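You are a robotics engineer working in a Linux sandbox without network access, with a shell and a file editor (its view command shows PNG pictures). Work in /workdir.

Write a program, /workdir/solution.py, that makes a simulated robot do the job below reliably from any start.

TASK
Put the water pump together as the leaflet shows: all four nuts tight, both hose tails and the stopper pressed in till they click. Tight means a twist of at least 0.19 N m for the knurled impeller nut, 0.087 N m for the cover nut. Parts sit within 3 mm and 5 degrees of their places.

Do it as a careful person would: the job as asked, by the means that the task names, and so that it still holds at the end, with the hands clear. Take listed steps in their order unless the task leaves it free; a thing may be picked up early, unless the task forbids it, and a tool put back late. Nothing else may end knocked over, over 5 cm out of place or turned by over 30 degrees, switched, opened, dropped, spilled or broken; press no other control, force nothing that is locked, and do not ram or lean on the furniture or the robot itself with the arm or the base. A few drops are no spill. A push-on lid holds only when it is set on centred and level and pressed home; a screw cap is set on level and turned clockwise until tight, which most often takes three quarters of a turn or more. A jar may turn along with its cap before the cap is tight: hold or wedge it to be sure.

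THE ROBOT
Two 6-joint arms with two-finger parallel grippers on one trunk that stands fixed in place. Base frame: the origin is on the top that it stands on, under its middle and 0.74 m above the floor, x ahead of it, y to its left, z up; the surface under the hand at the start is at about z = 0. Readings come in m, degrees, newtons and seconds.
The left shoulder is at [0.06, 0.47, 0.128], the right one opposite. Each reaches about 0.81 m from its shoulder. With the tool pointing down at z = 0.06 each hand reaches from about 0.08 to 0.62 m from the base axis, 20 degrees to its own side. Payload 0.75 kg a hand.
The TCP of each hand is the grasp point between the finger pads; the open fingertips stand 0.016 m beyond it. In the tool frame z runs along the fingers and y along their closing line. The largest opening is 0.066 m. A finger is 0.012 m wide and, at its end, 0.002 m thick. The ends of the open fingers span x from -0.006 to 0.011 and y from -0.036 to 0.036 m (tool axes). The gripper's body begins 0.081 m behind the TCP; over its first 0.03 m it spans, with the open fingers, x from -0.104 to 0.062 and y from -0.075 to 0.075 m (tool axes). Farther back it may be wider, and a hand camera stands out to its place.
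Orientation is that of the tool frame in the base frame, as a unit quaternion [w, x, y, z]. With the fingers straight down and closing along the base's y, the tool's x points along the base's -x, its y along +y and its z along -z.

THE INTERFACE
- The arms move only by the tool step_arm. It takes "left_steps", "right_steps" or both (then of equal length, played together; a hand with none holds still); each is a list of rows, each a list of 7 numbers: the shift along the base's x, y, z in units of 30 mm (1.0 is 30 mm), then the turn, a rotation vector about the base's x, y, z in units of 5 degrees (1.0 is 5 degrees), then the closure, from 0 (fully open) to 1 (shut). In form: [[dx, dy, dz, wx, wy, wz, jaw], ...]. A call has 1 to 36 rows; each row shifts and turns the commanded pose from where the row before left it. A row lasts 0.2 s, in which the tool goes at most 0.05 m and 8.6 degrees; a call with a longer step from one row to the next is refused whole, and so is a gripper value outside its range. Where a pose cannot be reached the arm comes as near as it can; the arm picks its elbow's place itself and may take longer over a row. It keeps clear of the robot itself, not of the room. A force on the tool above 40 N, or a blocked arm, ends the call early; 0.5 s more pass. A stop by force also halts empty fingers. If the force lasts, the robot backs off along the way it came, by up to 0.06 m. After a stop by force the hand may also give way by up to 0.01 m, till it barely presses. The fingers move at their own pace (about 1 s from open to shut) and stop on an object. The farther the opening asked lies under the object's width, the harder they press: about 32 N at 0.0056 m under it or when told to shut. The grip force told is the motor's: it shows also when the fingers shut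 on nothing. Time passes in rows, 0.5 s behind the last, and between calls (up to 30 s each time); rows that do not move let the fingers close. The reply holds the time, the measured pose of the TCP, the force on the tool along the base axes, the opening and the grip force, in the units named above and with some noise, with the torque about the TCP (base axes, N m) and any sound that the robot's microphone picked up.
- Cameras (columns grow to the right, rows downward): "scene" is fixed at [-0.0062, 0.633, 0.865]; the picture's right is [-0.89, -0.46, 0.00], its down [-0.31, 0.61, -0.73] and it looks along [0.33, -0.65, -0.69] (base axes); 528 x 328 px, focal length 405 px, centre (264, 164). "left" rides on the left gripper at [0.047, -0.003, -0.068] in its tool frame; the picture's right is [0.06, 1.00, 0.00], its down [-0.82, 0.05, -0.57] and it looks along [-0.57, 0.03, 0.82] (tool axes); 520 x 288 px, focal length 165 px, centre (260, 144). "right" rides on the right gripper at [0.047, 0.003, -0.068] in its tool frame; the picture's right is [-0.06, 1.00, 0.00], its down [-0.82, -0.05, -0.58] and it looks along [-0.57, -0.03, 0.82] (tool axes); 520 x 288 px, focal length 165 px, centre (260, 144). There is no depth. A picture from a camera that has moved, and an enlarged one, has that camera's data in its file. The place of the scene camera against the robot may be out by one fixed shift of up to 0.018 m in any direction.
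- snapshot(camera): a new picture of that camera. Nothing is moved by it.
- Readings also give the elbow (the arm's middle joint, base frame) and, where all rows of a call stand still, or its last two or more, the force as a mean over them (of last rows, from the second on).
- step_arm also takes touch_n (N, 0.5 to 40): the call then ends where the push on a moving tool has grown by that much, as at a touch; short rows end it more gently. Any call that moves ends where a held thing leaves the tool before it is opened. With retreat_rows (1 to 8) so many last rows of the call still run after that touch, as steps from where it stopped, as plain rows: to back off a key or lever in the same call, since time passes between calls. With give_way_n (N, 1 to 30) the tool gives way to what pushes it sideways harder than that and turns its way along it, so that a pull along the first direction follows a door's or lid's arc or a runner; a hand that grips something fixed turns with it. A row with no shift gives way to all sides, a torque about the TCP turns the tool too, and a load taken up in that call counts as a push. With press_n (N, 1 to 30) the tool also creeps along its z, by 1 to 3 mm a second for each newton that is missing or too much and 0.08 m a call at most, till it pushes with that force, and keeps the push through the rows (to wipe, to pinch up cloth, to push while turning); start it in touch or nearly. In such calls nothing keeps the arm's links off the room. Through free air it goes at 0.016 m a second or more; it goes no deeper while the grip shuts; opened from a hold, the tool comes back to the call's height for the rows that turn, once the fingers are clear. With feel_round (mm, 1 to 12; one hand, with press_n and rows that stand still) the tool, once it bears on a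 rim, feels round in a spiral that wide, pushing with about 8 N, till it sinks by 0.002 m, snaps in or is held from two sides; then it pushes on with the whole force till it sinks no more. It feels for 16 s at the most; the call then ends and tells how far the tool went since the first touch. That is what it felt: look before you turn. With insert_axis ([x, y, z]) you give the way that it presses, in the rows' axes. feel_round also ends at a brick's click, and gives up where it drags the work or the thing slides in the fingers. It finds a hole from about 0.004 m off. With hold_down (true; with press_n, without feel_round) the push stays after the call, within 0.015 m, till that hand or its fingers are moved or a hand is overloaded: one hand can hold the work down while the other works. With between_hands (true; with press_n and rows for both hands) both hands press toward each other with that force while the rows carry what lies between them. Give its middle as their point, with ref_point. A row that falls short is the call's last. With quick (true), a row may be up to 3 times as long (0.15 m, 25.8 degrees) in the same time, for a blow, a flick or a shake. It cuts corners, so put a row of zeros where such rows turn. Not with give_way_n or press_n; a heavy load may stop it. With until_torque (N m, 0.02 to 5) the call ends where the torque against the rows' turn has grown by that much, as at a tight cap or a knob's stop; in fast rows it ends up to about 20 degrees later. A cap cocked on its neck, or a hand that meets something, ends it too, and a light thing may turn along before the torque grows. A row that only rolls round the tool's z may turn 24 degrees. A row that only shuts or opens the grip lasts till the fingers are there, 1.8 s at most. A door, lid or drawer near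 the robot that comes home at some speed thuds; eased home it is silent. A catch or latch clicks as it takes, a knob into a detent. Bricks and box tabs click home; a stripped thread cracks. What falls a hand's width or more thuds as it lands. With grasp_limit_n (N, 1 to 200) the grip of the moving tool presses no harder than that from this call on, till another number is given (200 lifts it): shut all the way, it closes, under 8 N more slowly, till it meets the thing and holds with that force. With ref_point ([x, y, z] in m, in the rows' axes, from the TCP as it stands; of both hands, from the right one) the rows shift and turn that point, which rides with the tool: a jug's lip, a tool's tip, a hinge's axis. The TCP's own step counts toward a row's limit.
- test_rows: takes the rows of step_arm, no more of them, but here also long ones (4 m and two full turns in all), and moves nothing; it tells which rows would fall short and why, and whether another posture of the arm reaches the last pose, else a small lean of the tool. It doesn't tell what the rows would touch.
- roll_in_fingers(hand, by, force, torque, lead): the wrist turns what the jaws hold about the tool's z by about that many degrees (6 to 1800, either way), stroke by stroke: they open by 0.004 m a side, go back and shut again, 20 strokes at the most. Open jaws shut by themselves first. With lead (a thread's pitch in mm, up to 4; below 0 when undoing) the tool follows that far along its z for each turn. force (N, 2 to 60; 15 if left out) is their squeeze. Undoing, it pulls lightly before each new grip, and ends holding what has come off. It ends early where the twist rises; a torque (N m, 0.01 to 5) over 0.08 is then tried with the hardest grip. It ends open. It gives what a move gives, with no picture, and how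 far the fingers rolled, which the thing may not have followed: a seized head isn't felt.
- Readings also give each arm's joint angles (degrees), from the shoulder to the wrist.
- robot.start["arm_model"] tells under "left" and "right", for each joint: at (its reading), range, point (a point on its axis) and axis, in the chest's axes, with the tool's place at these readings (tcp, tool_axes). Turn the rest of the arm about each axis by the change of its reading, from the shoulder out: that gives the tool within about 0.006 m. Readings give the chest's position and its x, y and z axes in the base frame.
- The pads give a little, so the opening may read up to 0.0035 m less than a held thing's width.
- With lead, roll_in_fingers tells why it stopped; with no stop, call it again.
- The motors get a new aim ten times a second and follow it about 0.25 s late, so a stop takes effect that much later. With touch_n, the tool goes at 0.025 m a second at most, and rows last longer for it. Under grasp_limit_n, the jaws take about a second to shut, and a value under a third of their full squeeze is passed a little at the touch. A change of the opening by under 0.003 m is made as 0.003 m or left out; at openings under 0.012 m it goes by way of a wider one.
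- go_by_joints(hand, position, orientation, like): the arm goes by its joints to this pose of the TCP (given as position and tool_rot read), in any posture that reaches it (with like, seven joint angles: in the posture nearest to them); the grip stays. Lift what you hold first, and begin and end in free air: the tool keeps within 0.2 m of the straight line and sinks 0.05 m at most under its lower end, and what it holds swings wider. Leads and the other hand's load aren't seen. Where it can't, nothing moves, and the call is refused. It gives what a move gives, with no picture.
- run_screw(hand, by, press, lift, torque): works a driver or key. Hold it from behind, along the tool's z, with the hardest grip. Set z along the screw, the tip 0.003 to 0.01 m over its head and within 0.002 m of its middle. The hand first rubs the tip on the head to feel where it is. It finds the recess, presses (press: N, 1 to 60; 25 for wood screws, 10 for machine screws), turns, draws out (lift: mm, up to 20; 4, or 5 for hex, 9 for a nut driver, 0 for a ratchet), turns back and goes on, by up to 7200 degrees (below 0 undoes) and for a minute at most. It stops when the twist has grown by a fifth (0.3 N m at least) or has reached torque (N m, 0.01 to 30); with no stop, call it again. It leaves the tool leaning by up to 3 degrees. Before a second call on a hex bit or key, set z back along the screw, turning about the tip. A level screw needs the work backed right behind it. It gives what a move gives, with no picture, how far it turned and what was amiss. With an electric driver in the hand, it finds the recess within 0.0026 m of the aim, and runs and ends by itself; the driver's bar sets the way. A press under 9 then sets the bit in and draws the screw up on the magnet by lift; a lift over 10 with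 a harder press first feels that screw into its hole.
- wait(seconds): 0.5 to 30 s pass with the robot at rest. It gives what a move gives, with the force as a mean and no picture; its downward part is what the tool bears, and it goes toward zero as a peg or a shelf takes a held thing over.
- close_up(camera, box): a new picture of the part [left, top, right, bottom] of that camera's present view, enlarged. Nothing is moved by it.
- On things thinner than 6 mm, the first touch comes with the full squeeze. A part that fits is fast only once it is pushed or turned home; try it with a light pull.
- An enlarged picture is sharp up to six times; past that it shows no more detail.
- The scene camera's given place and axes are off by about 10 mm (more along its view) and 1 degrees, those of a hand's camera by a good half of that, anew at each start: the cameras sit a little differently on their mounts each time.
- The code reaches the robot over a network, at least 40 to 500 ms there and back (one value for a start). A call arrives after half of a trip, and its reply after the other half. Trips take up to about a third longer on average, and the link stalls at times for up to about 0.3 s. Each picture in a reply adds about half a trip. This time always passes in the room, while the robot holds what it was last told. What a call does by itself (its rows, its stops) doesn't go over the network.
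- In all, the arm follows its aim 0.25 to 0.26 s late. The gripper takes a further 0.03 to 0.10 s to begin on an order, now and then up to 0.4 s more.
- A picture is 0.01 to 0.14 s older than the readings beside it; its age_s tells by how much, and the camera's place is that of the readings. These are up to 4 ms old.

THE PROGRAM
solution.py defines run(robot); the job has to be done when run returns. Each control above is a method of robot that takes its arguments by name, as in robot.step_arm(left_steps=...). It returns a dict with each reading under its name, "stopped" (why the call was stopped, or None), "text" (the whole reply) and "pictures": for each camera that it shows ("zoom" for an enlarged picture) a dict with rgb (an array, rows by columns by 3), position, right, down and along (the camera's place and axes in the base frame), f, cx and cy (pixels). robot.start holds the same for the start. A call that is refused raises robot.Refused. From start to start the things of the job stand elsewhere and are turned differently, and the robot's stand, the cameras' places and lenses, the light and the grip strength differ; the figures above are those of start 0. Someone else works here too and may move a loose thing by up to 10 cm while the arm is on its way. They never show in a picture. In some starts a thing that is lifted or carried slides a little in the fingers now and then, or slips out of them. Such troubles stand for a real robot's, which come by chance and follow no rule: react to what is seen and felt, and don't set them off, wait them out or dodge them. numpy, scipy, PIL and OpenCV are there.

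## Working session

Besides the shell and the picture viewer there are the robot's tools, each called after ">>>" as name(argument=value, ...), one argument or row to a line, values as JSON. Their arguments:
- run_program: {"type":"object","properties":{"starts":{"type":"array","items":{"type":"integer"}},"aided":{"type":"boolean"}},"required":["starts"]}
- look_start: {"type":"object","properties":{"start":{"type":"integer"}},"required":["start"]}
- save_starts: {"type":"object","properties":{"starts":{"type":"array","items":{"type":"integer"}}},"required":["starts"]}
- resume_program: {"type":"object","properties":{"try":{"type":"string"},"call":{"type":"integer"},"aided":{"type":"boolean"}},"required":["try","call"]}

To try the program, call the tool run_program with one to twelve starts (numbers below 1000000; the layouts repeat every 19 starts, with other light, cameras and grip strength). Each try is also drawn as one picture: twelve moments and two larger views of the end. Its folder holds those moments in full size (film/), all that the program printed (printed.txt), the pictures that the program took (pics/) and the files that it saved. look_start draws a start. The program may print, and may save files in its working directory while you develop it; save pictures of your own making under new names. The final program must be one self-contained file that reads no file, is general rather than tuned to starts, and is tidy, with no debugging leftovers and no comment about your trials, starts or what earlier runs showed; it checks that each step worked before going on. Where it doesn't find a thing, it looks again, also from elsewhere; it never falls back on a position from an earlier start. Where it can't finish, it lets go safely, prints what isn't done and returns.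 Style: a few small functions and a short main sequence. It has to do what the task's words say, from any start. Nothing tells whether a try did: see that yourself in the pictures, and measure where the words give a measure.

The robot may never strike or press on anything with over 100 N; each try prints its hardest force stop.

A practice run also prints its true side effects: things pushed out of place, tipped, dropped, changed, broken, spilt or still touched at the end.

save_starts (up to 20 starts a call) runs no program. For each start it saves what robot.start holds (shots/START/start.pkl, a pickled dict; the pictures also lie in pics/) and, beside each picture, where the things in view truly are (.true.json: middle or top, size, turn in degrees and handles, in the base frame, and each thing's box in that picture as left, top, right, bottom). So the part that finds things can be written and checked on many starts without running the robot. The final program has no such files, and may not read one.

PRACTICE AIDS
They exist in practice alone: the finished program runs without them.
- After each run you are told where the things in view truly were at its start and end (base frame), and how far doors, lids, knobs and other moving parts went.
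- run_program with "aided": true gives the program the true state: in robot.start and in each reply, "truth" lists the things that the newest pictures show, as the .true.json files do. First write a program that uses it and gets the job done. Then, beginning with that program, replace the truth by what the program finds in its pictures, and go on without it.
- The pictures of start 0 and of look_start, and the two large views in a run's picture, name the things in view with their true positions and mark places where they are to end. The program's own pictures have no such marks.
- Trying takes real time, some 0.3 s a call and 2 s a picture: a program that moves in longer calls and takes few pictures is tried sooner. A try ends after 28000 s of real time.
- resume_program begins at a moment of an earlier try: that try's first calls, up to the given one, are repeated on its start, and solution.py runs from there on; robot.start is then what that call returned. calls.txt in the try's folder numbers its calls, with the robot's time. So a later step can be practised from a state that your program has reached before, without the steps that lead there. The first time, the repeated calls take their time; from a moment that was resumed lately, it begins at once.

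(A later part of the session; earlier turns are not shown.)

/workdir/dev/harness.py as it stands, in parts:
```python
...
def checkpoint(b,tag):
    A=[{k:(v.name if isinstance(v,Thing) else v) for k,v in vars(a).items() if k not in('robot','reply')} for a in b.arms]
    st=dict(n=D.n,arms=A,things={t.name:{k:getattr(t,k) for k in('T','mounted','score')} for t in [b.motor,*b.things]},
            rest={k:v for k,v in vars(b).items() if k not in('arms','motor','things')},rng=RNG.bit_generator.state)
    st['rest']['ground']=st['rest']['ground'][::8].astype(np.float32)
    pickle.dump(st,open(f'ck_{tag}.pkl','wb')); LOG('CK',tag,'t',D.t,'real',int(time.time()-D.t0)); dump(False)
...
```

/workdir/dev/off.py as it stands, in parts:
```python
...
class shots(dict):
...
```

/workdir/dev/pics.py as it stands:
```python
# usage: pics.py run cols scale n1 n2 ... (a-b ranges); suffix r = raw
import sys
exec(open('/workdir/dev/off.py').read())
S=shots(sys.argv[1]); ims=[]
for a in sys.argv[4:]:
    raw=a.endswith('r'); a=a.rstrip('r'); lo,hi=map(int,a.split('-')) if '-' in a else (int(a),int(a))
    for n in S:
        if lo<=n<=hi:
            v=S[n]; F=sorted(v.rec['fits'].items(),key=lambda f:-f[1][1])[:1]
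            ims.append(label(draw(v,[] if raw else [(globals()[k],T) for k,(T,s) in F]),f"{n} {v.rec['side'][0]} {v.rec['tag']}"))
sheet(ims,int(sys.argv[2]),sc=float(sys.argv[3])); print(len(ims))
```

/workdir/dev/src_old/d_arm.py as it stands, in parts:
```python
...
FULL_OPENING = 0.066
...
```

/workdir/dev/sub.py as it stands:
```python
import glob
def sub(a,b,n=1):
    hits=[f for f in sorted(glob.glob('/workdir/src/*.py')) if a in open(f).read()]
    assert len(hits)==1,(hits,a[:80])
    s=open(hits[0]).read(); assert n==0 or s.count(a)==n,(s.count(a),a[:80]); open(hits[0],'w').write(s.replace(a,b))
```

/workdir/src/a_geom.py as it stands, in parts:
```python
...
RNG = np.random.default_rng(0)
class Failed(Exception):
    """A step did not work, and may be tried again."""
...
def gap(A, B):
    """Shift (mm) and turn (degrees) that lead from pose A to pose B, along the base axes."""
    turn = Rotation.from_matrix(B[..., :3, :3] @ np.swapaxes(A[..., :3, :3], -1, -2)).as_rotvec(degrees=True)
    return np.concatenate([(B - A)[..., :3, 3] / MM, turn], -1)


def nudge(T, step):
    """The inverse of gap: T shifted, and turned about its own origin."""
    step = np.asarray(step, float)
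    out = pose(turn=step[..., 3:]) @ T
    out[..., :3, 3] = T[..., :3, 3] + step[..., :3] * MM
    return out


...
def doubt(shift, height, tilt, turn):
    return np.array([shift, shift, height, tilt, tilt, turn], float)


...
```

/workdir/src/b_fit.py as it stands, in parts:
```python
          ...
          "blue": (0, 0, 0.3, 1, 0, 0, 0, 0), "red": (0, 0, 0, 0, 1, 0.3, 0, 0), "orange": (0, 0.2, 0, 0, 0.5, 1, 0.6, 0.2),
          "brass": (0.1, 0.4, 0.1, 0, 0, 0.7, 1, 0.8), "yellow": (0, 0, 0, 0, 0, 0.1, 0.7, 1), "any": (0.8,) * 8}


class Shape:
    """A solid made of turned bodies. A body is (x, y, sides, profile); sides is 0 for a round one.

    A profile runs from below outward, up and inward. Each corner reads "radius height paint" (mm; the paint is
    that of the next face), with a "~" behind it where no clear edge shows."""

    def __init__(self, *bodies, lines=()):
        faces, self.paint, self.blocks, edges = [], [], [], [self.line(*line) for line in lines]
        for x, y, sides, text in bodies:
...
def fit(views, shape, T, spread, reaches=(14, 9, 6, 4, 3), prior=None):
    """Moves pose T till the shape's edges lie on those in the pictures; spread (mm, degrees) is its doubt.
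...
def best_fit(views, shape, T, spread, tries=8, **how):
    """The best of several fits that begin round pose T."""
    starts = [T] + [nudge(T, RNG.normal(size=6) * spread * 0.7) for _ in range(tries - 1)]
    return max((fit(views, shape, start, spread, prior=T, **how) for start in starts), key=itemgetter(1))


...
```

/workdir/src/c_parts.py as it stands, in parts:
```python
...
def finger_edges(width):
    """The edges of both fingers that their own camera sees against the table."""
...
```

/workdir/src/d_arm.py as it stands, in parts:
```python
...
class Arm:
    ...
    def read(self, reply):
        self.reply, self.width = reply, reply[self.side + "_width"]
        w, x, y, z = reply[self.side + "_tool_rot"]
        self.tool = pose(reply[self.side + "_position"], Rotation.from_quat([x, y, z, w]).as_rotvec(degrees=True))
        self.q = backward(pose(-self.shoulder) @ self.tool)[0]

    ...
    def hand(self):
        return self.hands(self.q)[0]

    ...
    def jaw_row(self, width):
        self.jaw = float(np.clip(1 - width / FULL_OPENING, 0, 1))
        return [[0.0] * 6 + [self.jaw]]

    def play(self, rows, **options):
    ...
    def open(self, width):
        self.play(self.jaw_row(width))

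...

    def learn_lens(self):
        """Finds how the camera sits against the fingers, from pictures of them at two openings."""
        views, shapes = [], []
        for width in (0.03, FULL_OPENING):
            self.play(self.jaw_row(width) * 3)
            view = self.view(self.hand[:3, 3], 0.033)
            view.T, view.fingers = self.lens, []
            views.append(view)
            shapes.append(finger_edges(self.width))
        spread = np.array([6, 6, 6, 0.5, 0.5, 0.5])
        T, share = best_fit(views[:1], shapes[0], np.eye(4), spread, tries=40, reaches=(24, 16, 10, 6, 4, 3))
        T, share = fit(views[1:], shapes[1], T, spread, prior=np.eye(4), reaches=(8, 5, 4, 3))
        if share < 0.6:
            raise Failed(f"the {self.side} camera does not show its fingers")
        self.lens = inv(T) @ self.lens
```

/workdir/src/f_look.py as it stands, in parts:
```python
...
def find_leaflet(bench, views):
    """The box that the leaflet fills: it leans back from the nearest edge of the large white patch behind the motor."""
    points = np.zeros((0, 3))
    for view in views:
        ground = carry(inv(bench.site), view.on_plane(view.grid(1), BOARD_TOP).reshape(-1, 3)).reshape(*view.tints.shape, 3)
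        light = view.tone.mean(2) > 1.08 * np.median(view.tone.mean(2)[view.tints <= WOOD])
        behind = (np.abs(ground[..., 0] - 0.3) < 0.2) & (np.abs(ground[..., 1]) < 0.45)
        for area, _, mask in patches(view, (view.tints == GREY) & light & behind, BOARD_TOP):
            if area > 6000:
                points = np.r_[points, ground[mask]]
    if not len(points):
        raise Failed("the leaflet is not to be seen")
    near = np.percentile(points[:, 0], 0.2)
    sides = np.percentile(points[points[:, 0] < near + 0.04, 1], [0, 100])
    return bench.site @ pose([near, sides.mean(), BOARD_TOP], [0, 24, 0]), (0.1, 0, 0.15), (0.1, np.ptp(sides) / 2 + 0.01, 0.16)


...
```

>>> run_program(
  starts=[57,58,59,60,61,62,64,66,68,70,73,75],
  aided=true,
)

```text
start 57: the program ran to its end; ended at 161 s after 64 calls; force stops 0; side effects: none; picture: runs/045_start57/film.png
truly, at the start (base frame, m): ceramic seal ring middle [0.312, 0.094, 0.016], turned -84.0 degrees; sprung shaft seal middle [0.438, 0.002, 0.019], turned -85.0 degrees; brass impeller middle [0.202, 0.141, 0.019], turned 12.0 degrees; pump gasket middle [0.4, 0.095, 0.026], turned -90.0 degrees; pump cover middle [0.364, -0.424, 0.046], turned -46.0 degrees; inlet strainer middle [0.369, -0.277, 0.028], turned 25.0 degrees; knurled impeller nut middle [0.48, -0.179, 0.018], turned 180.0 degrees; cover nut middle [0.282, 0.016, 0.017], turned -177.0 degrees; cover nut middle [0.422, -0.238, 0.017], turned -177.0 degrees; black hose tail middle [0.17, -0.347, 0.014], turned 62.0 degrees; orange hose tail middle [0.491, -0.069, 0.026], turned 33.0 degrees; priming stopper middle [0.203, -0.145, 0.019], turned 133.0 degrees; pump motor middle [0.33, -0.15, 0.098],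 turned -90.0 degrees; pump work board middle [0.475, -0.15, 0.006], turned -90.0 degrees; nut driver middle [0.5, -0.35, 0.027], turned -90.0 degrees
truly, at the end (base frame, m): ceramic seal ring middle [0.312, 0.094, 0.016], turned -84.0 degrees; sprung shaft seal middle [0.438, 0.002, 0.019], turned -85.0 degrees; brass impeller middle [0.202, 0.141, 0.019], turned 12.0 degrees; pump gasket middle [0.4, 0.095, 0.026], turned -90.0 degrees; pump cover middle [0.364, -0.424, 0.046], turned -46.0 degrees; knurled impeller nut middle [0.48, -0.179, 0.018], turned 180.0 degrees; cover nut middle [0.282, 0.016, 0.017], turned -177.0 degrees; cover nut middle [0.422, -0.238, 0.017], turned -177.0 degrees; cover nut middle [0.495, -0.133, 0.017], turned -176.0 degrees; black hose tail middle [0.17, -0.347, 0.014], turned 62.0 degrees; orange hose tail middle [0.491, -0.069, 0.026], turned 33.0 degrees; priming stopper middle [0.203, -0.145, 0.019], turned 133.0 degrees; nut driver middle [0.5, -0.35, 0.027], turned -90.0 degrees; pump motor middle [0.33, -0.15, 0.098], turned -90.0 degrees; pump work board middle [0.475, -0.15, 0.006], turned -90.0 degrees
arings
    else: _bearings(b); checkpoint(b,'cal')
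                        ~~~~~~~~~~^^^^^^^^^
  File "solution.py", line 1724, in checkpoint
    pickle.dump(st,open(f'ck_{tag}.pkl','wb')); LOG('CK',tag,'t',D.t,'real',int(time.time()-D.t0)); dump(False)
    ~~~~~~~~~~~^^^^^^^^^^^^^^^^^^^^^^^^^^^^^^^
_pickle.PicklingError: Can't pickle <class '<run_path>.Arm'>: import of module '<run_path>' failed

 real 196

start 58: the program ran to its end; ended at 130 s after 66 calls; force stops 0; side effects: none; picture: runs/045_start58/film.png
truly, at the start (base frame, m): ceramic seal ring middle [0.205, 0.304, 0.016], turned 176.0 degrees; sprung shaft seal middle [0.224, 0.128, 0.019], turned 120.0 degrees; brass impeller middle [0.251, 0.384, 0.019], turned -95.0 degrees; pump gasket middle [0.4, 0.295, 0.026], turned -90.0 degrees; pump cover middle [0.316, -0.238, 0.046], turned 69.0 degrees; inlet strainer middle [0.341, 0.15, 0.028], turned 99.0 degrees; knurled impeller nut middle [0.493, 0.328, 0.018], turned 173.0 degrees; cover nut middle [0.273, -0.046, 0.017], turned -177.0 degrees; cover nut middle [0.202, -0.131, 0.017], turned 65.0 degrees; cover nut middle [0.212, -0.267, 0.017], turned -177.0 degrees; black hose tail middle [0.182, 0.072, 0.013], turned 170.0 degrees; orange hose tail middle [0.429, -0.25, 0.026], turned -68.0 degrees; priming stopper middle [0.211, -0.313, 0.007], turned -107.0 degrees; pump motor middle [0.33, 0.05, 0.098], turned -90.0 degrees; gasket rest middle [0.4, 0.295, 0.018], turned -90.0 degrees; pump work board middle [0.475, 0.05, 0.006], turned -90.0 degrees
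truly, at the end (base frame, m): ceramic seal ring middle [0.205, 0.304, 0.016], turned 176.0 degrees; sprung shaft seal middle [0.224, 0.128, 0.019], turned 120.0 degrees; brass impeller middle [0.251, 0.384, 0.019], turned -95.0 degrees; pump gasket middle [0.4, 0.295, 0.026], turned -90.0 degrees; pump cover middle [0.316, -0.238, 0.046], turned 69.0 degrees; inlet strainer middle [0.341, 0.15, 0.028], turned 99.0 degrees; knurled impeller nut middle [0.493, 0.328, 0.018], turned 173.0 degrees; cover nut middle [0.273, -0.046, 0.017], turned -177.0 degrees; cover nut middle [0.202, -0.131, 0.017], turned 65.0 degrees; black hose tail middle [0.182, 0.072, 0.013], turned 170.0 degrees; orange hose tail middle [0.429, -0.25, 0.026], turned -68.0 degrees; priming stopper middle [0.211, -0.313, 0.007], turned -107.0 degrees; nut driver middle [0.5, -0.15, 0.027], turned -90.0 degrees; pump motor middle [0.33, 0.05, 0.098], turned -90.0 degrees; gasket rest middle [0.4, 0.295, 0.018], turned -90.0 degrees; pump work board middle [0.475, 0.05, 0.006], turned -90.0 degrees
arings
    else: _bearings(b); checkpoint(b,'cal')
                        ~~~~~~~~~~^^^^^^^^^
  File "solution.py", line 1724, in checkpoint
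    pickle.dump(st,open(f'ck_{tag}.pkl','wb')); LOG('CK',tag,'t',D.t,'real',int(time.time()-D.t0)); dump(False)
    ~~~~~~~~~~~^^^^^^^^^^^^^^^^^^^^^^^^^^^^^^^
_pickle.PicklingError: Can't pickle <class '<run_path>.Arm'>: import of module '<run_path>' failed

 real 171

start 59: the program ran to its end; ended at 165 s after 63 calls; force stops 0; side effects: none; picture: runs/045_start59/film.png
truly, at the start (base frame, m): ceramic seal ring middle [0.449, -0.165, 0.016], turned -137.0 degrees; sprung shaft seal middle [0.257, -0.262, 0.019], turned 166.0 degrees; brass impeller middle [0.281, 0.151, 0.019], turned -9.0 degrees; pump gasket middle [0.4, 0.095, 0.026], turned -90.0 degrees; pump cover middle [0.347, -0.517, 0.044], turned 116.0 degrees; inlet strainer middle [0.176, 0.0, 0.012], turned -90.0 degrees; knurled impeller nut middle [0.31, -0.323, 0.018], turned 33.0 degrees; cover nut middle [0.188, -0.384, 0.005], turned -84.0 degrees; cover nut middle [0.32, -0.272, 0.017], turned -175.0 degrees; cover nut middle [0.214, -0.076, 0.017], turned -176.0 degrees; black hose tail middle [0.189, -0.343, 0.017], turned -150.0 degrees; orange hose tail middle [0.36, -0.314, 0.026], turned -94.0 degrees; priming stopper middle [0.185, -0.132, 0.007], turned -155.0 degrees; pump motor middle [0.33, -0.15, 0.098], turned -90.0 degrees; pump work board middle [0.475, -0.15, 0.006], turned -90.0 degrees; nut driver middle [0.5, -0.35, 0.027], turned -90.0 degrees
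truly, at the end (base frame, m): ceramic seal ring middle [0.449, -0.165, 0.016], turned -137.0 degrees; sprung shaft seal middle [0.257, -0.262, 0.019], turned 166.0 degrees; brass impeller middle [0.281, 0.151, 0.019], turned -9.0 degrees; pump gasket middle [0.4, 0.095, 0.026], turned -90.0 degrees; pump cover middle [0.347, -0.517, 0.044], turned 116.0 degrees; inlet strainer middle [0.176, 0.0, 0.012], turned -90.0 degrees; knurled impeller nut middle [0.31, -0.323, 0.018], turned 33.0 degrees; black hose tail middle [0.189, -0.343, 0.017], turned -150.0 degrees; orange hose tail middle [0.36, -0.314, 0.026], turned -94.0 degrees; priming stopper middle [0.185, -0.132, 0.007], turned -155.0 degrees; nut driver middle [0.5, -0.35, 0.027], turned -90.0 degrees; pump motor middle [0.33, -0.15, 0.098], turned -90.0 degrees; pump work board middle [0.475, -0.15, 0.006], turned -90.0 degrees
arings
    else: _bearings(b); checkpoint(b,'cal')
                        ~~~~~~~~~~^^^^^^^^^
  File "solution.py", line 1724, in checkpoint
    pickle.dump(st,open(f'ck_{tag}.pkl','wb')); LOG('CK',tag,'t',D.t,'real',int(time.time()-D.t0)); dump(False)
    ~~~~~~~~~~~^^^^^^^^^^^^^^^^^^^^^^^^^^^^^^^
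_pickle.PicklingError: Can't pickle <class '<run_path>.Arm'>: import of module '<run_path>' failed

 real 204

start 60: the program ran to its end; ended at 186 s after 65 calls; force stops 0; side effects: none; picture: runs/045_start60/film.png
truly, at the start (base frame, m): ceramic seal ring middle [0.21, -0.011, 0.016], turned -32.0 degrees; sprung shaft seal middle [0.209, 0.226, 0.019], turned -43.0 degrees; brass impeller middle [0.286, 0.368, 0.019], turned -26.0 degrees; pump gasket middle [0.4, 0.295, 0.026], turned -90.0 degrees; pump cover middle [0.37, -0.271, 0.046], turned 177.0 degrees; inlet strainer middle [0.336, 0.193, 0.028], turned -46.0 degrees; knurled impeller nut middle [0.187, 0.062, 0.006], turned -95.0 degrees; cover nut middle [0.22, -0.132, 0.017], turned -176.0 degrees; cover nut middle [0.227, 0.081, 0.017], turned -176.0 degrees; cover nut middle [0.384, -0.058, 0.017], turned -175.0 degrees; black hose tail middle [0.208, 0.142, 0.026], turned 81.0 degrees; orange hose tail middle [0.474, 0.113, 0.026], turned 67.0 degrees; priming stopper middle [0.19, -0.3, 0.007], turned -60.0 degrees; pump motor middle [0.33, 0.05, 0.098], turned -90.0 degrees; gasket rest middle [0.4, 0.295, 0.018], turned -90.0 degrees; nut driver middle [0.5, -0.15, 0.027], turned -90.0 degrees
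truly, at the end (base frame, m): ceramic seal ring middle [0.21, -0.011, 0.016], turned -32.0 degrees; sprung shaft seal middle [0.209, 0.226, 0.019], turned -43.0 degrees; brass impeller middle [0.286, 0.368, 0.019], turned -26.0 degrees; pump gasket middle [0.4, 0.295, 0.026], turned -90.0 degrees; pump cover middle [0.37, -0.271, 0.046], turned 177.0 degrees; inlet strainer middle [0.336, 0.193, 0.028], turned -46.0 degrees; knurled impeller nut middle [0.187, 0.062, 0.006], turned -95.0 degrees; cover nut middle [0.22, -0.132, 0.017], turned -176.0 degrees; cover nut middle [0.227, 0.081, 0.017], turned -176.0 degrees; cover nut middle [0.384, -0.058, 0.017], turned -175.0 degrees; black hose tail middle [0.208, 0.142, 0.026], turned 81.0 degrees; orange hose tail middle [0.474, 0.113, 0.026], turned 67.0 degrees; priming stopper middle [0.19, -0.3, 0.007], turned -60.0 degrees; nut driver middle [0.5, -0.15, 0.027], turned -90.0 degrees; pump motor middle [0.33, 0.05, 0.098], turned -90.0 degrees; gasket rest middle [0.4, 0.295, 0.018], turned -90.0 degrees
arings
    else: _bearings(b); checkpoint(b,'cal')
                        ~~~~~~~~~~^^^^^^^^^
  File "solution.py", line 1724, in checkpoint
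    pickle.dump(st,open(f'ck_{tag}.pkl','wb')); LOG('CK',tag,'t',D.t,'real',int(time.time()-D.t0)); dump(False)
    ~~~~~~~~~~~^^^^^^^^^^^^^^^^^^^^^^^^^^^^^^^
_pickle.PicklingError: Can't pickle <class '<run_path>.Arm'>: import of module '<run_path>' failed

 real 229

start 61: the program ran to its end; ended at 157 s after 63 calls; force stops 0; side effects: none; picture: runs/045_start61/film.png
truly, at the start (base frame, m): ceramic seal ring middle [0.187, 0.091, 0.01], turned -71.0 degrees; sprung shaft seal middle [0.475, 0.133, 0.019], turned 104.0 degrees; brass impeller middle [0.193, 0.277, 0.016], turned 17.0 degrees; pump gasket middle [0.4, 0.245, 0.026], turned -90.0 degrees; pump cover middle [0.367, -0.337, 0.046], turned -117.0 degrees; inlet strainer middle [0.247, 0.118, 0.028], turned -87.0 degrees; knurled impeller nut middle [0.298, 0.315, 0.018], turned -40.0 degrees; cover nut middle [0.477, -0.01, 0.017], turned -175.0 degrees; cover nut middle [0.338, -0.185, 0.017], turned -174.0 degrees; cover nut middle [0.412, -0.2, 0.017], turned -174.0 degrees; black hose tail middle [0.202, -0.341, 0.025], turned 148.0 degrees; orange hose tail middle [0.227, 0.028, 0.026], turned -175.0 degrees; priming stopper middle [0.204, -0.075, 0.019], turned -119.0 degrees; gasket rest middle [0.4, 0.245, 0.018], turned -90.0 degrees; pump motor middle [0.33, 0.0, 0.098], turned -90.0 degrees; pump leaflet middle [0.644, 0.13, 0.145], turned -90.0 degrees
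truly, at the end (base frame, m): ceramic seal ring middle [0.187, 0.091, 0.01], turned -71.0 degrees; sprung shaft seal middle [0.475, 0.133, 0.019], turned 104.0 degrees; brass impeller middle [0.193, 0.277, 0.016], turned 17.0 degrees; pump gasket middle [0.4, 0.245, 0.026], turned -90.0 degrees; pump cover middle [0.367, -0.337, 0.046], turned -117.0 degrees; inlet strainer middle [0.247, 0.118, 0.028], turned -87.0 degrees; knurled impeller nut middle [0.298, 0.315, 0.018], turned -40.0 degrees; cover nut middle [0.477, -0.01, 0.017], turned -175.0 degrees; cover nut middle [0.338, -0.185, 0.017], turned -174.0 degrees; cover nut middle [0.412, -0.2, 0.017], turned -174.0 degrees; black hose tail middle [0.202, -0.341, 0.025], turned 148.0 degrees; orange hose tail middle [0.227, 0.028, 0.026], turned -175.0 degrees; priming stopper middle [0.204, -0.075, 0.019], turned -119.0 degrees; nut driver middle [0.5, -0.2, 0.027], turned -90.0 degrees; pump motor middle [0.33, 0.0, 0.098], turned -90.0 degrees; pump work board middle [0.475, 0.0, 0.006], turned -90.0 degrees
arings
    else: _bearings(b); checkpoint(b,'cal')
                        ~~~~~~~~~~^^^^^^^^^
  File "solution.py", line 1724, in checkpoint
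    pickle.dump(st,open(f'ck_{tag}.pkl','wb')); LOG('CK',tag,'t',D.t,'real',int(time.time()-D.t0)); dump(False)
    ~~~~~~~~~~~^^^^^^^^^^^^^^^^^^^^^^^^^^^^^^^
_pickle.PicklingError: Can't pickle <class '<run_path>.Arm'>: import of module '<run_path>' failed

 real 196

start 62: the program ran to its end; ended at 182 s after 65 calls; force stops 0; side effects: none; picture: runs/045_start62/film.png
truly, at the start (base frame, m): ceramic seal ring middle [0.33, 0.161, 0.016], turned 91.0 degrees; sprung shaft seal middle [0.211, 0.036, 0.019], turned -85.0 degrees; brass impeller middle [0.196, 0.386, 0.018], turned 71.0 degrees; pump gasket middle [0.4, 0.295, 0.026], turned -90.0 degrees; pump cover middle [0.36, -0.312, 0.044], turned 91.0 degrees; inlet strainer middle [0.445, 0.104, 0.028], turned 164.0 degrees; knurled impeller nut middle [0.2, 0.097, 0.018], turned -13.0 degrees; cover nut middle [0.327, -0.06, 0.017], turned -176.0 degrees; cover nut middle [0.376, -0.189, 0.017], turned -176.0 degrees; cover nut middle [0.43, -0.06, 0.017], turned -176.0 degrees; black hose tail middle [0.49, 0.168, 0.026], turned 157.0 degrees; orange hose tail middle [0.448, 0.058, 0.026], turned 104.0 degrees; priming stopper middle [0.239, -0.275, 0.019], turned -132.0 degrees; pump motor middle [0.33, 0.05, 0.098], turned -90.0 degrees; gasket rest middle [0.4, 0.295, 0.018], turned -90.0 degrees; pump work board middle [0.475, 0.05, 0.006], turned -90.0 degrees
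truly, at the end (base frame, m): ceramic seal ring middle [0.33, 0.161, 0.016], turned 91.0 degrees; sprung shaft seal middle [0.211, 0.036, 0.019], turned -85.0 degrees; brass impeller middle [0.196, 0.386, 0.018], turned 71.0 degrees; pump gasket middle [0.4, 0.295, 0.026], turned -90.0 degrees; pump cover middle [0.36, -0.312, 0.044], turned 91.0 degrees; inlet strainer middle [0.445, 0.104, 0.028], turned 164.0 degrees; knurled impeller nut middle [0.2, 0.097, 0.018], turned -13.0 degrees; cover nut middle [0.327, -0.06, 0.017], turned -176.0 degrees; cover nut middle [0.376, -0.189, 0.017], turned -176.0 degrees; cover nut middle [0.43, -0.06, 0.017], turned -176.0 degrees; black hose tail middle [0.49, 0.168, 0.026], turned 157.0 degrees; orange hose tail middle [0.448, 0.058, 0.026], turned 104.0 degrees; priming stopper middle [0.239, -0.275, 0.019], turned -132.0 degrees; nut driver middle [0.5, -0.15, 0.027], turned -90.0 degrees; pump motor middle [0.33, 0.05, 0.098], turned -90.0 degrees; gasket rest middle [0.4, 0.295, 0.018], turned -90.0 degrees
arings
    else: _bearings(b); checkpoint(b,'cal')
                        ~~~~~~~~~~^^^^^^^^^
  File "solution.py", line 1724, in checkpoint
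    pickle.dump(st,open(f'ck_{tag}.pkl','wb')); LOG('CK',tag,'t',D.t,'real',int(time.time()-D.t0)); dump(False)
    ~~~~~~~~~~~^^^^^^^^^^^^^^^^^^^^^^^^^^^^^^^
_pickle.PicklingError: Can't pickle <class '<run_path>.Arm'>: import of module '<run_path>' failed

 real 224

start 64: the program ran to its end; ended at 152 s after 60 calls; force stops 0; side effects: none; picture: runs/045_start64/film.png
truly, at the start (base frame, m): ceramic seal ring middle [0.364, 0.15, 0.016], turned 82.0 degrees; sprung shaft seal middle [0.115, 0.067, 0.019], turned 43.0 degrees; brass impeller middle [0.131, 0.325, 0.019], turned -9.0 degrees; pump gasket middle [0.3, 0.245, 0.026], turned -90.0 degrees; pump cover middle [0.3, -0.255, 0.046], turned -90.0 degrees; inlet strainer middle [0.075, 0.199, 0.012], turned -85.0 degrees; knurled impeller nut middle [0.399, -0.041, 0.018], turned -93.0 degrees; cover nut middle [0.192, -0.304, 0.017], turned -176.0 degrees; cover nut middle [0.089, -0.102, 0.005], turned 158.0 degrees; cover nut middle [0.113, -0.257, 0.017], turned -177.0 degrees; black hose tail middle [0.163, -0.113, 0.026], turned -32.0 degrees; orange hose tail middle [0.25, -0.35, 0.025], turned 162.0 degrees; priming stopper middle [0.222, -0.179, 0.019], turned 92.0 degrees; pump motor middle [0.23, 0.0, 0.098], turned -90.0 degrees; nut driver middle [0.4, -0.2, 0.027], turned -90.0 degrees; gasket rest middle [0.3, 0.245, 0.018], turned -90.0 degrees
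truly, at the end (base frame, m): ceramic seal ring middle [0.364, 0.15, 0.016], turned 82.0 degrees; sprung shaft seal middle [0.115, 0.067, 0.019], turned 43.0 degrees; brass impeller middle [0.131, 0.325, 0.019], turned -9.0 degrees; pump gasket middle [0.3, 0.245, 0.026], turned -90.0 degrees; pump cover middle [0.3, -0.255, 0.046], turned -90.0 degrees; inlet strainer middle [0.075, 0.199, 0.012], turned -85.0 degrees; knurled impeller nut middle [0.399, -0.041, 0.018], turned -93.0 degrees; cover nut middle [0.192, -0.304, 0.017], turned -176.0 degrees; cover nut middle [0.089, -0.102, 0.005], turned 158.0 degrees; cover nut middle [0.113, -0.257, 0.017], turned -177.0 degrees; black hose tail middle [0.163, -0.113, 0.026], turned -32.0 degrees; orange hose tail middle [0.25, -0.35, 0.025], turned 162.0 degrees; priming stopper middle [0.222, -0.179, 0.019], turned 92.0 degrees; nut driver middle [0.4, -0.2, 0.027], turned -90.0 degrees; pump motor middle [0.23, 0.0, 0.098], turned -90.0 degrees; gasket rest middle [0.3, 0.245, 0.018], turned -90.0 degrees
arings
    else: _bearings(b); checkpoint(b,'cal')
                        ~~~~~~~~~~^^^^^^^^^
  File "solution.py", line 1724, in checkpoint
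    pickle.dump(st,open(f'ck_{tag}.pkl','wb')); LOG('CK',tag,'t',D.t,'real',int(time.time()-D.t0)); dump(False)
    ~~~~~~~~~~~^^^^^^^^^^^^^^^^^^^^^^^^^^^^^^^
_pickle.PicklingError: Can't pickle <class '<run_path>.Arm'>: import of module '<run_path>' failed

 real 197

start 66: the program ran to its end; ended at 161 s after 65 calls; force stops 0; side effects: none; picture: runs/045_start66/film.png
truly, at the start (base frame, m): ceramic seal ring middle [0.208, 0.035, 0.016], turned 29.0 degrees; sprung shaft seal middle [0.187, 0.12, 0.012], turned 56.0 degrees; brass impeller middle [0.22, 0.419, 0.019], turned 29.0 degrees; pump gasket middle [0.4, 0.395, 0.026], turned -90.0 degrees; pump cover middle [0.294, -0.219, 0.043], turned 93.0 degrees; inlet strainer middle [0.461, 0.146, 0.028], turned -2.0 degrees; knurled impeller nut middle [0.207, 0.181, 0.018], turned 30.0 degrees; cover nut middle [0.319, 0.24, 0.017], turned -175.0 degrees; cover nut middle [0.421, 0.156, 0.017], turned -176.0 degrees; black hose tail middle [0.389, -0.091, 0.026], turned -149.0 degrees; orange hose tail middle [0.217, -0.114, 0.026], turned 144.0 degrees; gasket rest middle [0.4, 0.395, 0.018], turned -90.0 degrees; pump motor middle [0.33, 0.15, 0.098], turned -90.0 degrees; pump leaflet middle [0.644, 0.28, 0.145], turned -90.0 degrees
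truly, at the end (base frame, m): ceramic seal ring middle [0.208, 0.035, 0.016], turned 29.0 degrees; sprung shaft seal middle [0.187, 0.12, 0.012], turned 56.0 degrees; brass impeller middle [0.22, 0.419, 0.019], turned 29.0 degrees; pump gasket middle [0.4, 0.395, 0.026], turned -90.0 degrees; pump cover middle [0.294, -0.219, 0.043], turned 93.0 degrees; inlet strainer middle [0.461, 0.146, 0.028], turned -2.0 degrees; knurled impeller nut middle [0.207, 0.181, 0.018], turned 30.0 degrees; cover nut middle [0.319, 0.24, 0.017], turned -175.0 degrees; cover nut middle [0.283, 0.059, 0.017], turned -176.0 degrees; cover nut middle [0.421, 0.156, 0.017], turned -176.0 degrees; black hose tail middle [0.389, -0.091, 0.026], turned -149.0 degrees; orange hose tail middle [0.217, -0.114, 0.026], turned 144.0 degrees; priming stopper middle [0.234, 0.133, 0.019], turned -122.0 degrees; nut driver middle [0.5, -0.05, 0.027], turned -90.0 degrees; gasket rest middle [0.4, 0.395, 0.018], turned -90.0 degrees; pump motor middle [0.33, 0.15, 0.098], turned -90.0 degrees
arings
    else: _bearings(b); checkpoint(b,'cal')
                        ~~~~~~~~~~^^^^^^^^^
  File "solution.py", line 1724, in checkpoint
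    pickle.dump(st,open(f'ck_{tag}.pkl','wb')); LOG('CK',tag,'t',D.t,'real',int(time.time()-D.t0)); dump(False)
    ~~~~~~~~~~~^^^^^^^^^^^^^^^^^^^^^^^^^^^^^^^
_pickle.PicklingError: Can't pickle <class '<run_path>.Arm'>: import of module '<run_path>' failed

 real 202

start 68: the program ran to its end; ended at 152 s after 63 calls; force stops 0; side effects: none; picture: runs/045_start68/film.png
truly, at the start (base frame, m): ceramic seal ring middle [0.33, -0.135, 0.016], turned 39.0 degrees; sprung shaft seal middle [0.441, 0.254, 0.019], turned -77.0 degrees; brass impeller middle [0.14, 0.299, 0.016], turned -159.0 degrees; pump gasket middle [0.35, 0.245, 0.026], turned -90.0 degrees; pump cover middle [0.301, -0.307, 0.046], turned 0.0 degrees; inlet strainer middle [0.401, 0.114, 0.028], turned 7.0 degrees; knurled impeller nut middle [0.196, -0.146, 0.018], turned -10.0 degrees; cover nut middle [0.182, -0.093, 0.017], turned -175.0 degrees; cover nut middle [0.162, -0.003, 0.017], turned -175.0 degrees; black hose tail middle [0.214, -0.295, 0.026], turned 1.0 degrees; orange hose tail middle [0.243, -0.19, 0.026], turned 36.0 degrees; priming stopper middle [0.303, -0.212, 0.019], turned 136.0 degrees; pump motor middle [0.28, 0.0, 0.098], turned -90.0 degrees; nut driver middle [0.45, -0.2, 0.027], turned -90.0 degrees; gasket rest middle [0.35, 0.245, 0.018], turned -90.0 degrees; pump work board middle [0.425, 0.0, 0.006], turned -90.0 degrees
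truly, at the end (base frame, m): ceramic seal ring middle [0.33, -0.135, 0.016], turned 39.0 degrees; sprung shaft seal middle [0.441, 0.254, 0.019], turned -77.0 degrees; brass impeller middle [0.14, 0.299, 0.016], turned -159.0 degrees; pump gasket middle [0.35, 0.245, 0.026], turned -90.0 degrees; pump cover middle [0.301, -0.307, 0.046], turned 0.0 degrees; inlet strainer middle [0.401, 0.114, 0.028], turned 7.0 degrees; knurled impeller nut middle [0.196, -0.146, 0.018], turned -10.0 degrees; cover nut middle [0.182, -0.093, 0.017], turned -175.0 degrees; cover nut middle [0.162, -0.003, 0.017], turned -175.0 degrees; black hose tail middle [0.214, -0.295, 0.026], turned 1.0 degrees; orange hose tail middle [0.243, -0.19, 0.026], turned 36.0 degrees; priming stopper middle [0.303, -0.212, 0.019], turned 136.0 degrees; nut driver middle [0.45, -0.2, 0.027], turned -90.0 degrees; pump motor middle [0.28, 0.0, 0.098], turned -90.0 degrees; gasket rest middle [0.35, 0.245, 0.018], turned -90.0 degrees; pump work board middle [0.425, 0.0, 0.006], turned -90.0 degrees
arings
    else: _bearings(b); checkpoint(b,'cal')
                        ~~~~~~~~~~^^^^^^^^^
  File "solution.py", line 1724, in checkpoint
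    pickle.dump(st,open(f'ck_{tag}.pkl','wb')); LOG('CK',tag,'t',D.t,'real',int(time.time()-D.t0)); dump(False)
    ~~~~~~~~~~~^^^^^^^^^^^^^^^^^^^^^^^^^^^^^^^
_pickle.PicklingError: Can't pickle <class '<run_path>.Arm'>: import of module '<run_path>' failed

 real 198

start 70: the program ran to its end; ended at 30 s after 18 calls; force stops 0; side effects: none; picture: runs/045_start70/film.png
truly, at the start (base frame, m): ceramic seal ring middle [0.217, -0.14, 0.016], turned -28.0 degrees; sprung shaft seal middle [0.39, 0.174, 0.019], turned -117.0 degrees; brass impeller middle [0.165, 0.32, 0.019], turned -18.0 degrees; pump gasket middle [0.35, 0.295, 0.026], turned -90.0 degrees; pump cover middle [0.35, -0.205, 0.046], turned -90.0 degrees; inlet strainer middle [0.137, 0.199, 0.016], turned -129.0 degrees; knurled impeller nut middle [0.44, 0.114, 0.018], turned 158.0 degrees; cover nut middle [0.296, -0.109, 0.017], turned -177.0 degrees; black hose tail middle [0.383, -0.055, 0.026], turned -69.0 degrees; orange hose tail middle [0.159, -0.274, 0.026], turned 49.0 degrees; pump motor middle [0.28, 0.05, 0.098], turned -90.0 degrees; nut driver middle [0.45, -0.15, 0.027], turned -90.0 degrees; pump work board middle [0.425, 0.05, 0.006], turned -90.0 degrees; gasket rest middle [0.35, 0.295, 0.018], turned -90.0 degrees; pump leaflet middle [0.594, 0.18, 0.145], turned -90.0 degrees
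truly, at the end (base frame, m): ceramic seal ring middle [0.217, -0.14, 0.016], turned -28.0 degrees; sprung shaft seal middle [0.39, 0.174, 0.019], turned -117.0 degrees; brass impeller middle [0.165, 0.32, 0.019], turned -18.0 degrees; pump gasket middle [0.35, 0.295, 0.026], turned -90.0 degrees; pump cover middle [0.35, -0.205, 0.046], turned -90.0 degrees; inlet strainer middle [0.137, 0.199, 0.016], turned -129.0 degrees; knurled impeller nut middle [0.44, 0.114, 0.018], turned 158.0 degrees; cover nut middle [0.296, -0.109, 0.017], turned -177.0 degrees; black hose tail middle [0.383, -0.055, 0.026], turned -69.0 degrees; orange hose tail middle [0.159, -0.274, 0.026], turned 49.0 degrees; gasket rest middle [0.35, 0.295, 0.018], turned -90.0 degrees
Stopped, as the right camera does not show its fingers. Not done: ceramic ring, shaft seal, impeller, impeller nut, gasket, cover, cover nut 1, cover nut 2, cover nut 3, stopper, black hose tail, orange hose tail, strainer.
 real 38

start 73: the program ran to its end; ended at 131 s after 63 calls; force stops 0; side effects: none; picture: runs/045_start73/film.png
truly, at the start (base frame, m): ceramic seal ring middle [0.476, 0.221, 0.016], turned 48.0 degrees; sprung shaft seal middle [0.208, -0.013, 0.019], turned -90.0 degrees; brass impeller middle [0.263, 0.405, 0.017], turned 26.0 degrees; pump gasket middle [0.4, 0.295, 0.026], turned -90.0 degrees; pump cover middle [0.189, -0.25, 0.045], turned -3.0 degrees; inlet strainer middle [0.332, 0.432, 0.012], turned -174.0 degrees; knurled impeller nut middle [0.47, 0.067, 0.018], turned 40.0 degrees; cover nut middle [0.237, 0.187, 0.017], turned -177.0 degrees; cover nut middle [0.318, -0.236, 0.017], turned -176.0 degrees; black hose tail middle [0.431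, 0.148, 0.026], turned -102.0 degrees; orange hose tail middle [0.453, -0.117, 0.026], turned -107.0 degrees; priming stopper middle [0.442, -0.071, 0.019], turned 60.0 degrees; pump motor middle [0.33, 0.05, 0.098], turned -90.0 degrees; gasket rest middle [0.4, 0.295, 0.018], turned -90.0 degrees; pump work board middle [0.475, 0.05, 0.006], turned -90.0 degrees; pump leaflet middle [0.644, 0.18, 0.145], turned -90.0 degrees
truly, at the end (base frame, m): ceramic seal ring middle [0.476, 0.221, 0.016], turned 48.0 degrees; sprung shaft seal middle [0.208, -0.013, 0.019], turned -90.0 degrees; brass impeller middle [0.263, 0.405, 0.017], turned 26.0 degrees; pump gasket middle [0.4, 0.295, 0.026], turned -90.0 degrees; pump cover middle [0.189, -0.25, 0.045], turned -3.0 degrees; inlet strainer middle [0.332, 0.432, 0.012], turned -174.0 degrees; knurled impeller nut middle [0.47, 0.067, 0.018], turned 40.0 degrees; cover nut middle [0.237, 0.187, 0.017], turned -177.0 degrees; cover nut middle [0.465, -0.005, 0.017], turned -176.0 degrees; cover nut middle [0.318, -0.236, 0.017], turned -176.0 degrees; black hose tail middle [0.431, 0.148, 0.026], turned -102.0 degrees; orange hose tail middle [0.453, -0.117, 0.026], turned -107.0 degrees; priming stopper middle [0.442, -0.071, 0.019], turned 60.0 degrees; nut driver middle [0.5, -0.15, 0.027], turned -90.0 degrees; gasket rest middle [0.4, 0.295, 0.018], turned -90.0 degrees; pump motor middle [0.33, 0.05, 0.098], turned -90.0 degrees
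arings
    else: _bearings(b); checkpoint(b,'cal')
                        ~~~~~~~~~~^^^^^^^^^
  File "solution.py", line 1724, in checkpoint
    pickle.dump(st,open(f'ck_{tag}.pkl','wb')); LOG('CK',tag,'t',D.t,'real',int(time.time()-D.t0)); dump(False)
    ~~~~~~~~~~~^^^^^^^^^^^^^^^^^^^^^^^^^^^^^^^
_pickle.PicklingError: Can't pickle <class '<run_path>.Arm'>: import of module '<run_path>' failed

 real 175

start 75: the program ran to its end; ended at 183 s after 62 calls; force stops 0; side effects: none; picture: runs/045_start75/film.png
truly, at the start (base frame, m): ceramic seal ring middle [0.435, 0.074, 0.016], turned 15.0 degrees; sprung shaft seal middle [0.325, 0.132, 0.019], turned 107.0 degrees; brass impeller middle [0.238, 0.321, 0.019], turned 43.0 degrees; pump gasket middle [0.35, 0.245, 0.026], turned -90.0 degrees; pump cover middle [0.35, -0.255, 0.046], turned -90.0 degrees; inlet strainer middle [0.164, -0.11, 0.028], turned -5.0 degrees; knurled impeller nut middle [0.142, -0.021, 0.012], turned -94.0 degrees; cover nut middle [0.416, -0.133, 0.017], turned -177.0 degrees; cover nut middle [0.229, -0.251, 0.017], turned -176.0 degrees; cover nut middle [0.45, -0.036, 0.017], turned -176.0 degrees; black hose tail middle [0.153, -0.23, 0.026], turned 150.0 degrees; orange hose tail middle [0.37, 0.106, 0.026], turned 6.0 degrees; priming stopper middle [0.265, -0.254, 0.019], turned -165.0 degrees; pump motor middle [0.28, 0.0, 0.098], turned -90.0 degrees; gasket rest middle [0.35, 0.245, 0.018], turned -90.0 degrees; pump work board middle [0.425, 0.0, 0.006], turned -90.0 degrees
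truly, at the end (base frame, m): ceramic seal ring middle [0.435, 0.074, 0.016], turned 15.0 degrees; sprung shaft seal middle [0.325, 0.132, 0.019], turned 107.0 degrees; brass impeller middle [0.238, 0.321, 0.019], turned 43.0 degrees; pump gasket middle [0.35, 0.245, 0.026], turned -90.0 degrees; pump cover middle [0.35, -0.255, 0.046], turned -90.0 degrees; cover nut middle [0.416, -0.133, 0.017], turned -177.0 degrees; cover nut middle [0.229, -0.251, 0.017], turned -176.0 degrees; cover nut middle [0.45, -0.036, 0.017], turned -176.0 degrees; black hose tail middle [0.153, -0.23, 0.026], turned 150.0 degrees; orange hose tail middle [0.37, 0.106, 0.026], turned 6.0 degrees; priming stopper middle [0.265, -0.254, 0.019], turned -165.0 degrees; nut driver middle [0.45, -0.2, 0.027], turned -90.0 degrees; pump motor middle [0.28, 0.0, 0.098], turned -90.0 degrees; gasket rest middle [0.35, 0.245, 0.018], turned -90.0 degrees; pump work board middle [0.425, 0.0, 0.006], turned -90.0 degrees
arings
    else: _bearings(b); checkpoint(b,'cal')
                        ~~~~~~~~~~^^^^^^^^^
  File "solution.py", line 1724, in checkpoint
    pickle.dump(st,open(f'ck_{tag}.pkl','wb')); LOG('CK',tag,'t',D.t,'real',int(time.time()-D.t0)); dump(False)
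    ~~~~~~~~~~~^^^^^^^^^^^^^^^^^^^^^^^^^^^^^^^
_pickle.PicklingError: Can't pickle <class '<run_path>.Arm'>: import of module '<run_path>' failed

 real 222
```

```bash
cd /workdir && sed -i "s/if k not in('robot','reply')/if k not in('robot','reply','other')/" dev/harness.py; grep -h "leaflet" runs/045_*/trace.txt | sed -E 's/ trims.*//; s/ +/ /g' | cut -c1-100; grep -c go_by runs/045_*/calls.txt | tr '\n' ' ' | sed 's/runs.045_start//g; s/.calls.txt//g'; cut -d' ' -f4 runs/045_start70/calls.txt | tr '\n' ' '; python3 dev/pics.py 70 2 0.9 1-18r
```

```text
 64 = motor [ 328.1 -147.5 137. ] yaw 0.5 leaflet [219.9 142.2 12. ] 0.260
 66 = motor [330.3 48.6 137. ] yaw -0.7 leaflet [216.5 142.3 12. ] 0.281
 63 = motor [ 326. -150.9 137. ] yaw 0.0 leaflet [218.9 141. 12. ] 0.258
 65 = motor [332.3 54.7 137. ] yaw 0.7 leaflet [219.2 157. 12. ] 0.268
 63 = motor [335.7 3.5 137. ] yaw 0.2 leaflet [217.6 127.6 12. ] 0.298
 65 = motor [332.9 50. 137. ] yaw -0.1 leaflet [218.6 158.9 12. ] 0.270
 60 = motor [223.1 0.4 137. ] yaw 0.2 leaflet [220.2 149.1 12. ] 0.281
 65 = motor [333. 151.5 137. ] yaw 0.1 leaflet [218.3 158.4 12. ] 0.247
 63 = motor [277.3 4.4 137. ] yaw 0.8 leaflet [219.9 156.4 12. ] 0.273
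 63 = motor [329.1 51.1 137. ] yaw -0.0 leaflet [218.8 159.1 12. ] 0.270
 62 = motor [284.8 -0.4 137. ] yaw 0.1 leaflet [220.9 148.5 12. ] 0.282
57:4 58:9 59:3 60:5 61:5 62:3 64:2 66:5 68:3 70:2 73:5 75:4 step_arm go_by_joints step_arm close_up step_arm close_up step_arm go_by_joints step_arm close_up step_arm close_up step_arm step_arm step_arm step_arm step_arm step_arm 4
```

View /tmp/v.png

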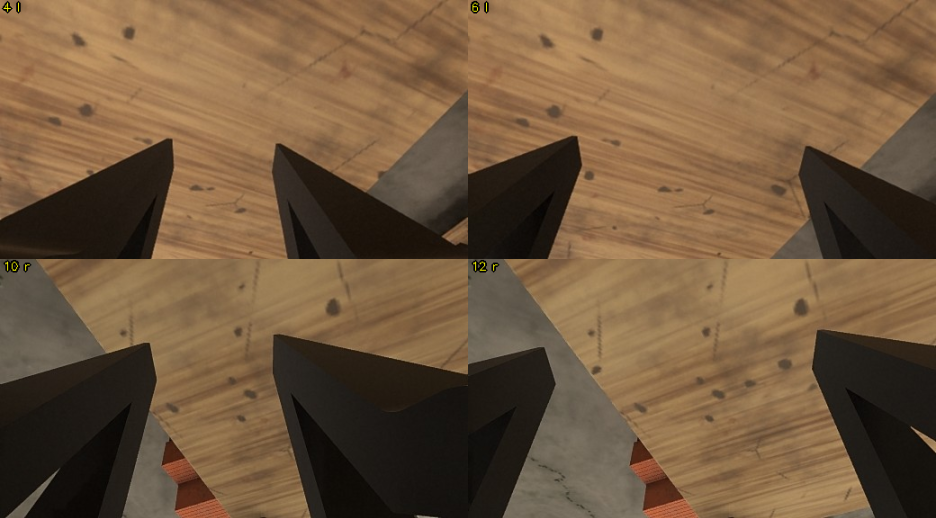

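```bash
cd /workdir && cat > /tmp/e.py <<'E'
exec(open('dev/sub.py').read())
s=open('src/d_arm.py').read()
a=s.index('    def learn_lens')
s=s[:a]+'''    def learn_lens(self):
        """Finds how the camera sits against the fingers, from a wide and a close picture of them."""
        for width, radius, tries in ((0.03, 0.042, 400), (FULL_OPENING, 0.033, 10)):
            self.play(self.jaw_row(width) * 3)
            view = self.view(self.hand[:3, 3], radius)
            view.T, view.fingers = self.lens, []
            T, share = best_fit([view], finger_edges(self.width), np.eye(4), doubt(10, 10, 0.35, 0.35), tries, reaches=WIDE)
            self.lens = inv(T) @ self.lens
        if share < 0.6:
            raise Failed(f"the {self.side} camera does not show its fingers")

'''
open('src/d_arm.py','w').write(s)
sub('reaches=(24, 16, 10, 6, 4, 3)','reaches=WIDE')
sub('''class Shape:''','''WIDE = (24, 16, 10, 6, 4, 3)     # how far (pixels) the rounds of a fit seek an edge


class Shape:''')
sub('"any": (0.8,) * 8}\n\n\nWIDE','"any": (0.8,) * 8}\nWIDE')
sub('near + 0.04, 1]','near + 0.025, 1]')
E
python3 /tmp/e.py; cat > /tmp/a.py <<'E'
exec(open('dev/off.py').read())
for s in (70,57,58,61,64):
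    S=shots(str(s))
    for n in (4,10):
        v=S[n]; v.T=inv(v.rec['hand'])@v.T; v.fingers=[]; sp=doubt(10,10,.35,.35); sh=finger_edges(.0301); t0=time.time()
        R_=[fit([v],sh,nudge(np.eye(4),RNG.normal(size=6)*sp*.7),sp,prior=np.eye(4),reaches=WIDE) for _ in range(400)]
        T,b=max(R_,key=itemgetter(1)); print(s,n,'%.2f'%b,gap(np.eye(4),T).round(1),sum(r[1]>b-.05 for r in R_),'%.1fs'%(time.time()-t0))
E
OMP_NUM_THREADS=1 python3 /tmp/a.py
```

```text
70 4 0.99 [-13.3  -1.9   8.8   0.1   0.   -0.1] 15 4.6s
70 10 0.99 [ 8.  -4.8  1.8  0.1  0.1 -0.2] 34 4.3s
57 4 0.98 [ 6.1 -3.1 -9.1 -0.   0.1  0.3] 56 3.0s
57 10 0.98 [ 0.7  2.4 -3.2 -0.2 -0.   0.1] 91 2.7s
58 4 0.98 [-0.1 -7.6  6.5  0.3 -0.  -0.3] 25 3.0s
58 10 0.97 [ 0.6  4.6 -3.7 -0.1  0.1 -0.1] 74 3.0s
61 4 0.97 [-3.1 -2.7 -2.1 -0.2  0.1  0.3] 74 4.2s
61 10 0.98 [-0.8  0.9 -1.  -0.1  0.2  0.1] 61 4.3s
64 4 0.96 [  8.2  -0.8 -11.    0.4   0.2  -0.3] 57 3.7s
64 10 0.98 [ 2.2  1.1 -0.5 -0.1  0.2 -0. ] 86 3.0s
```

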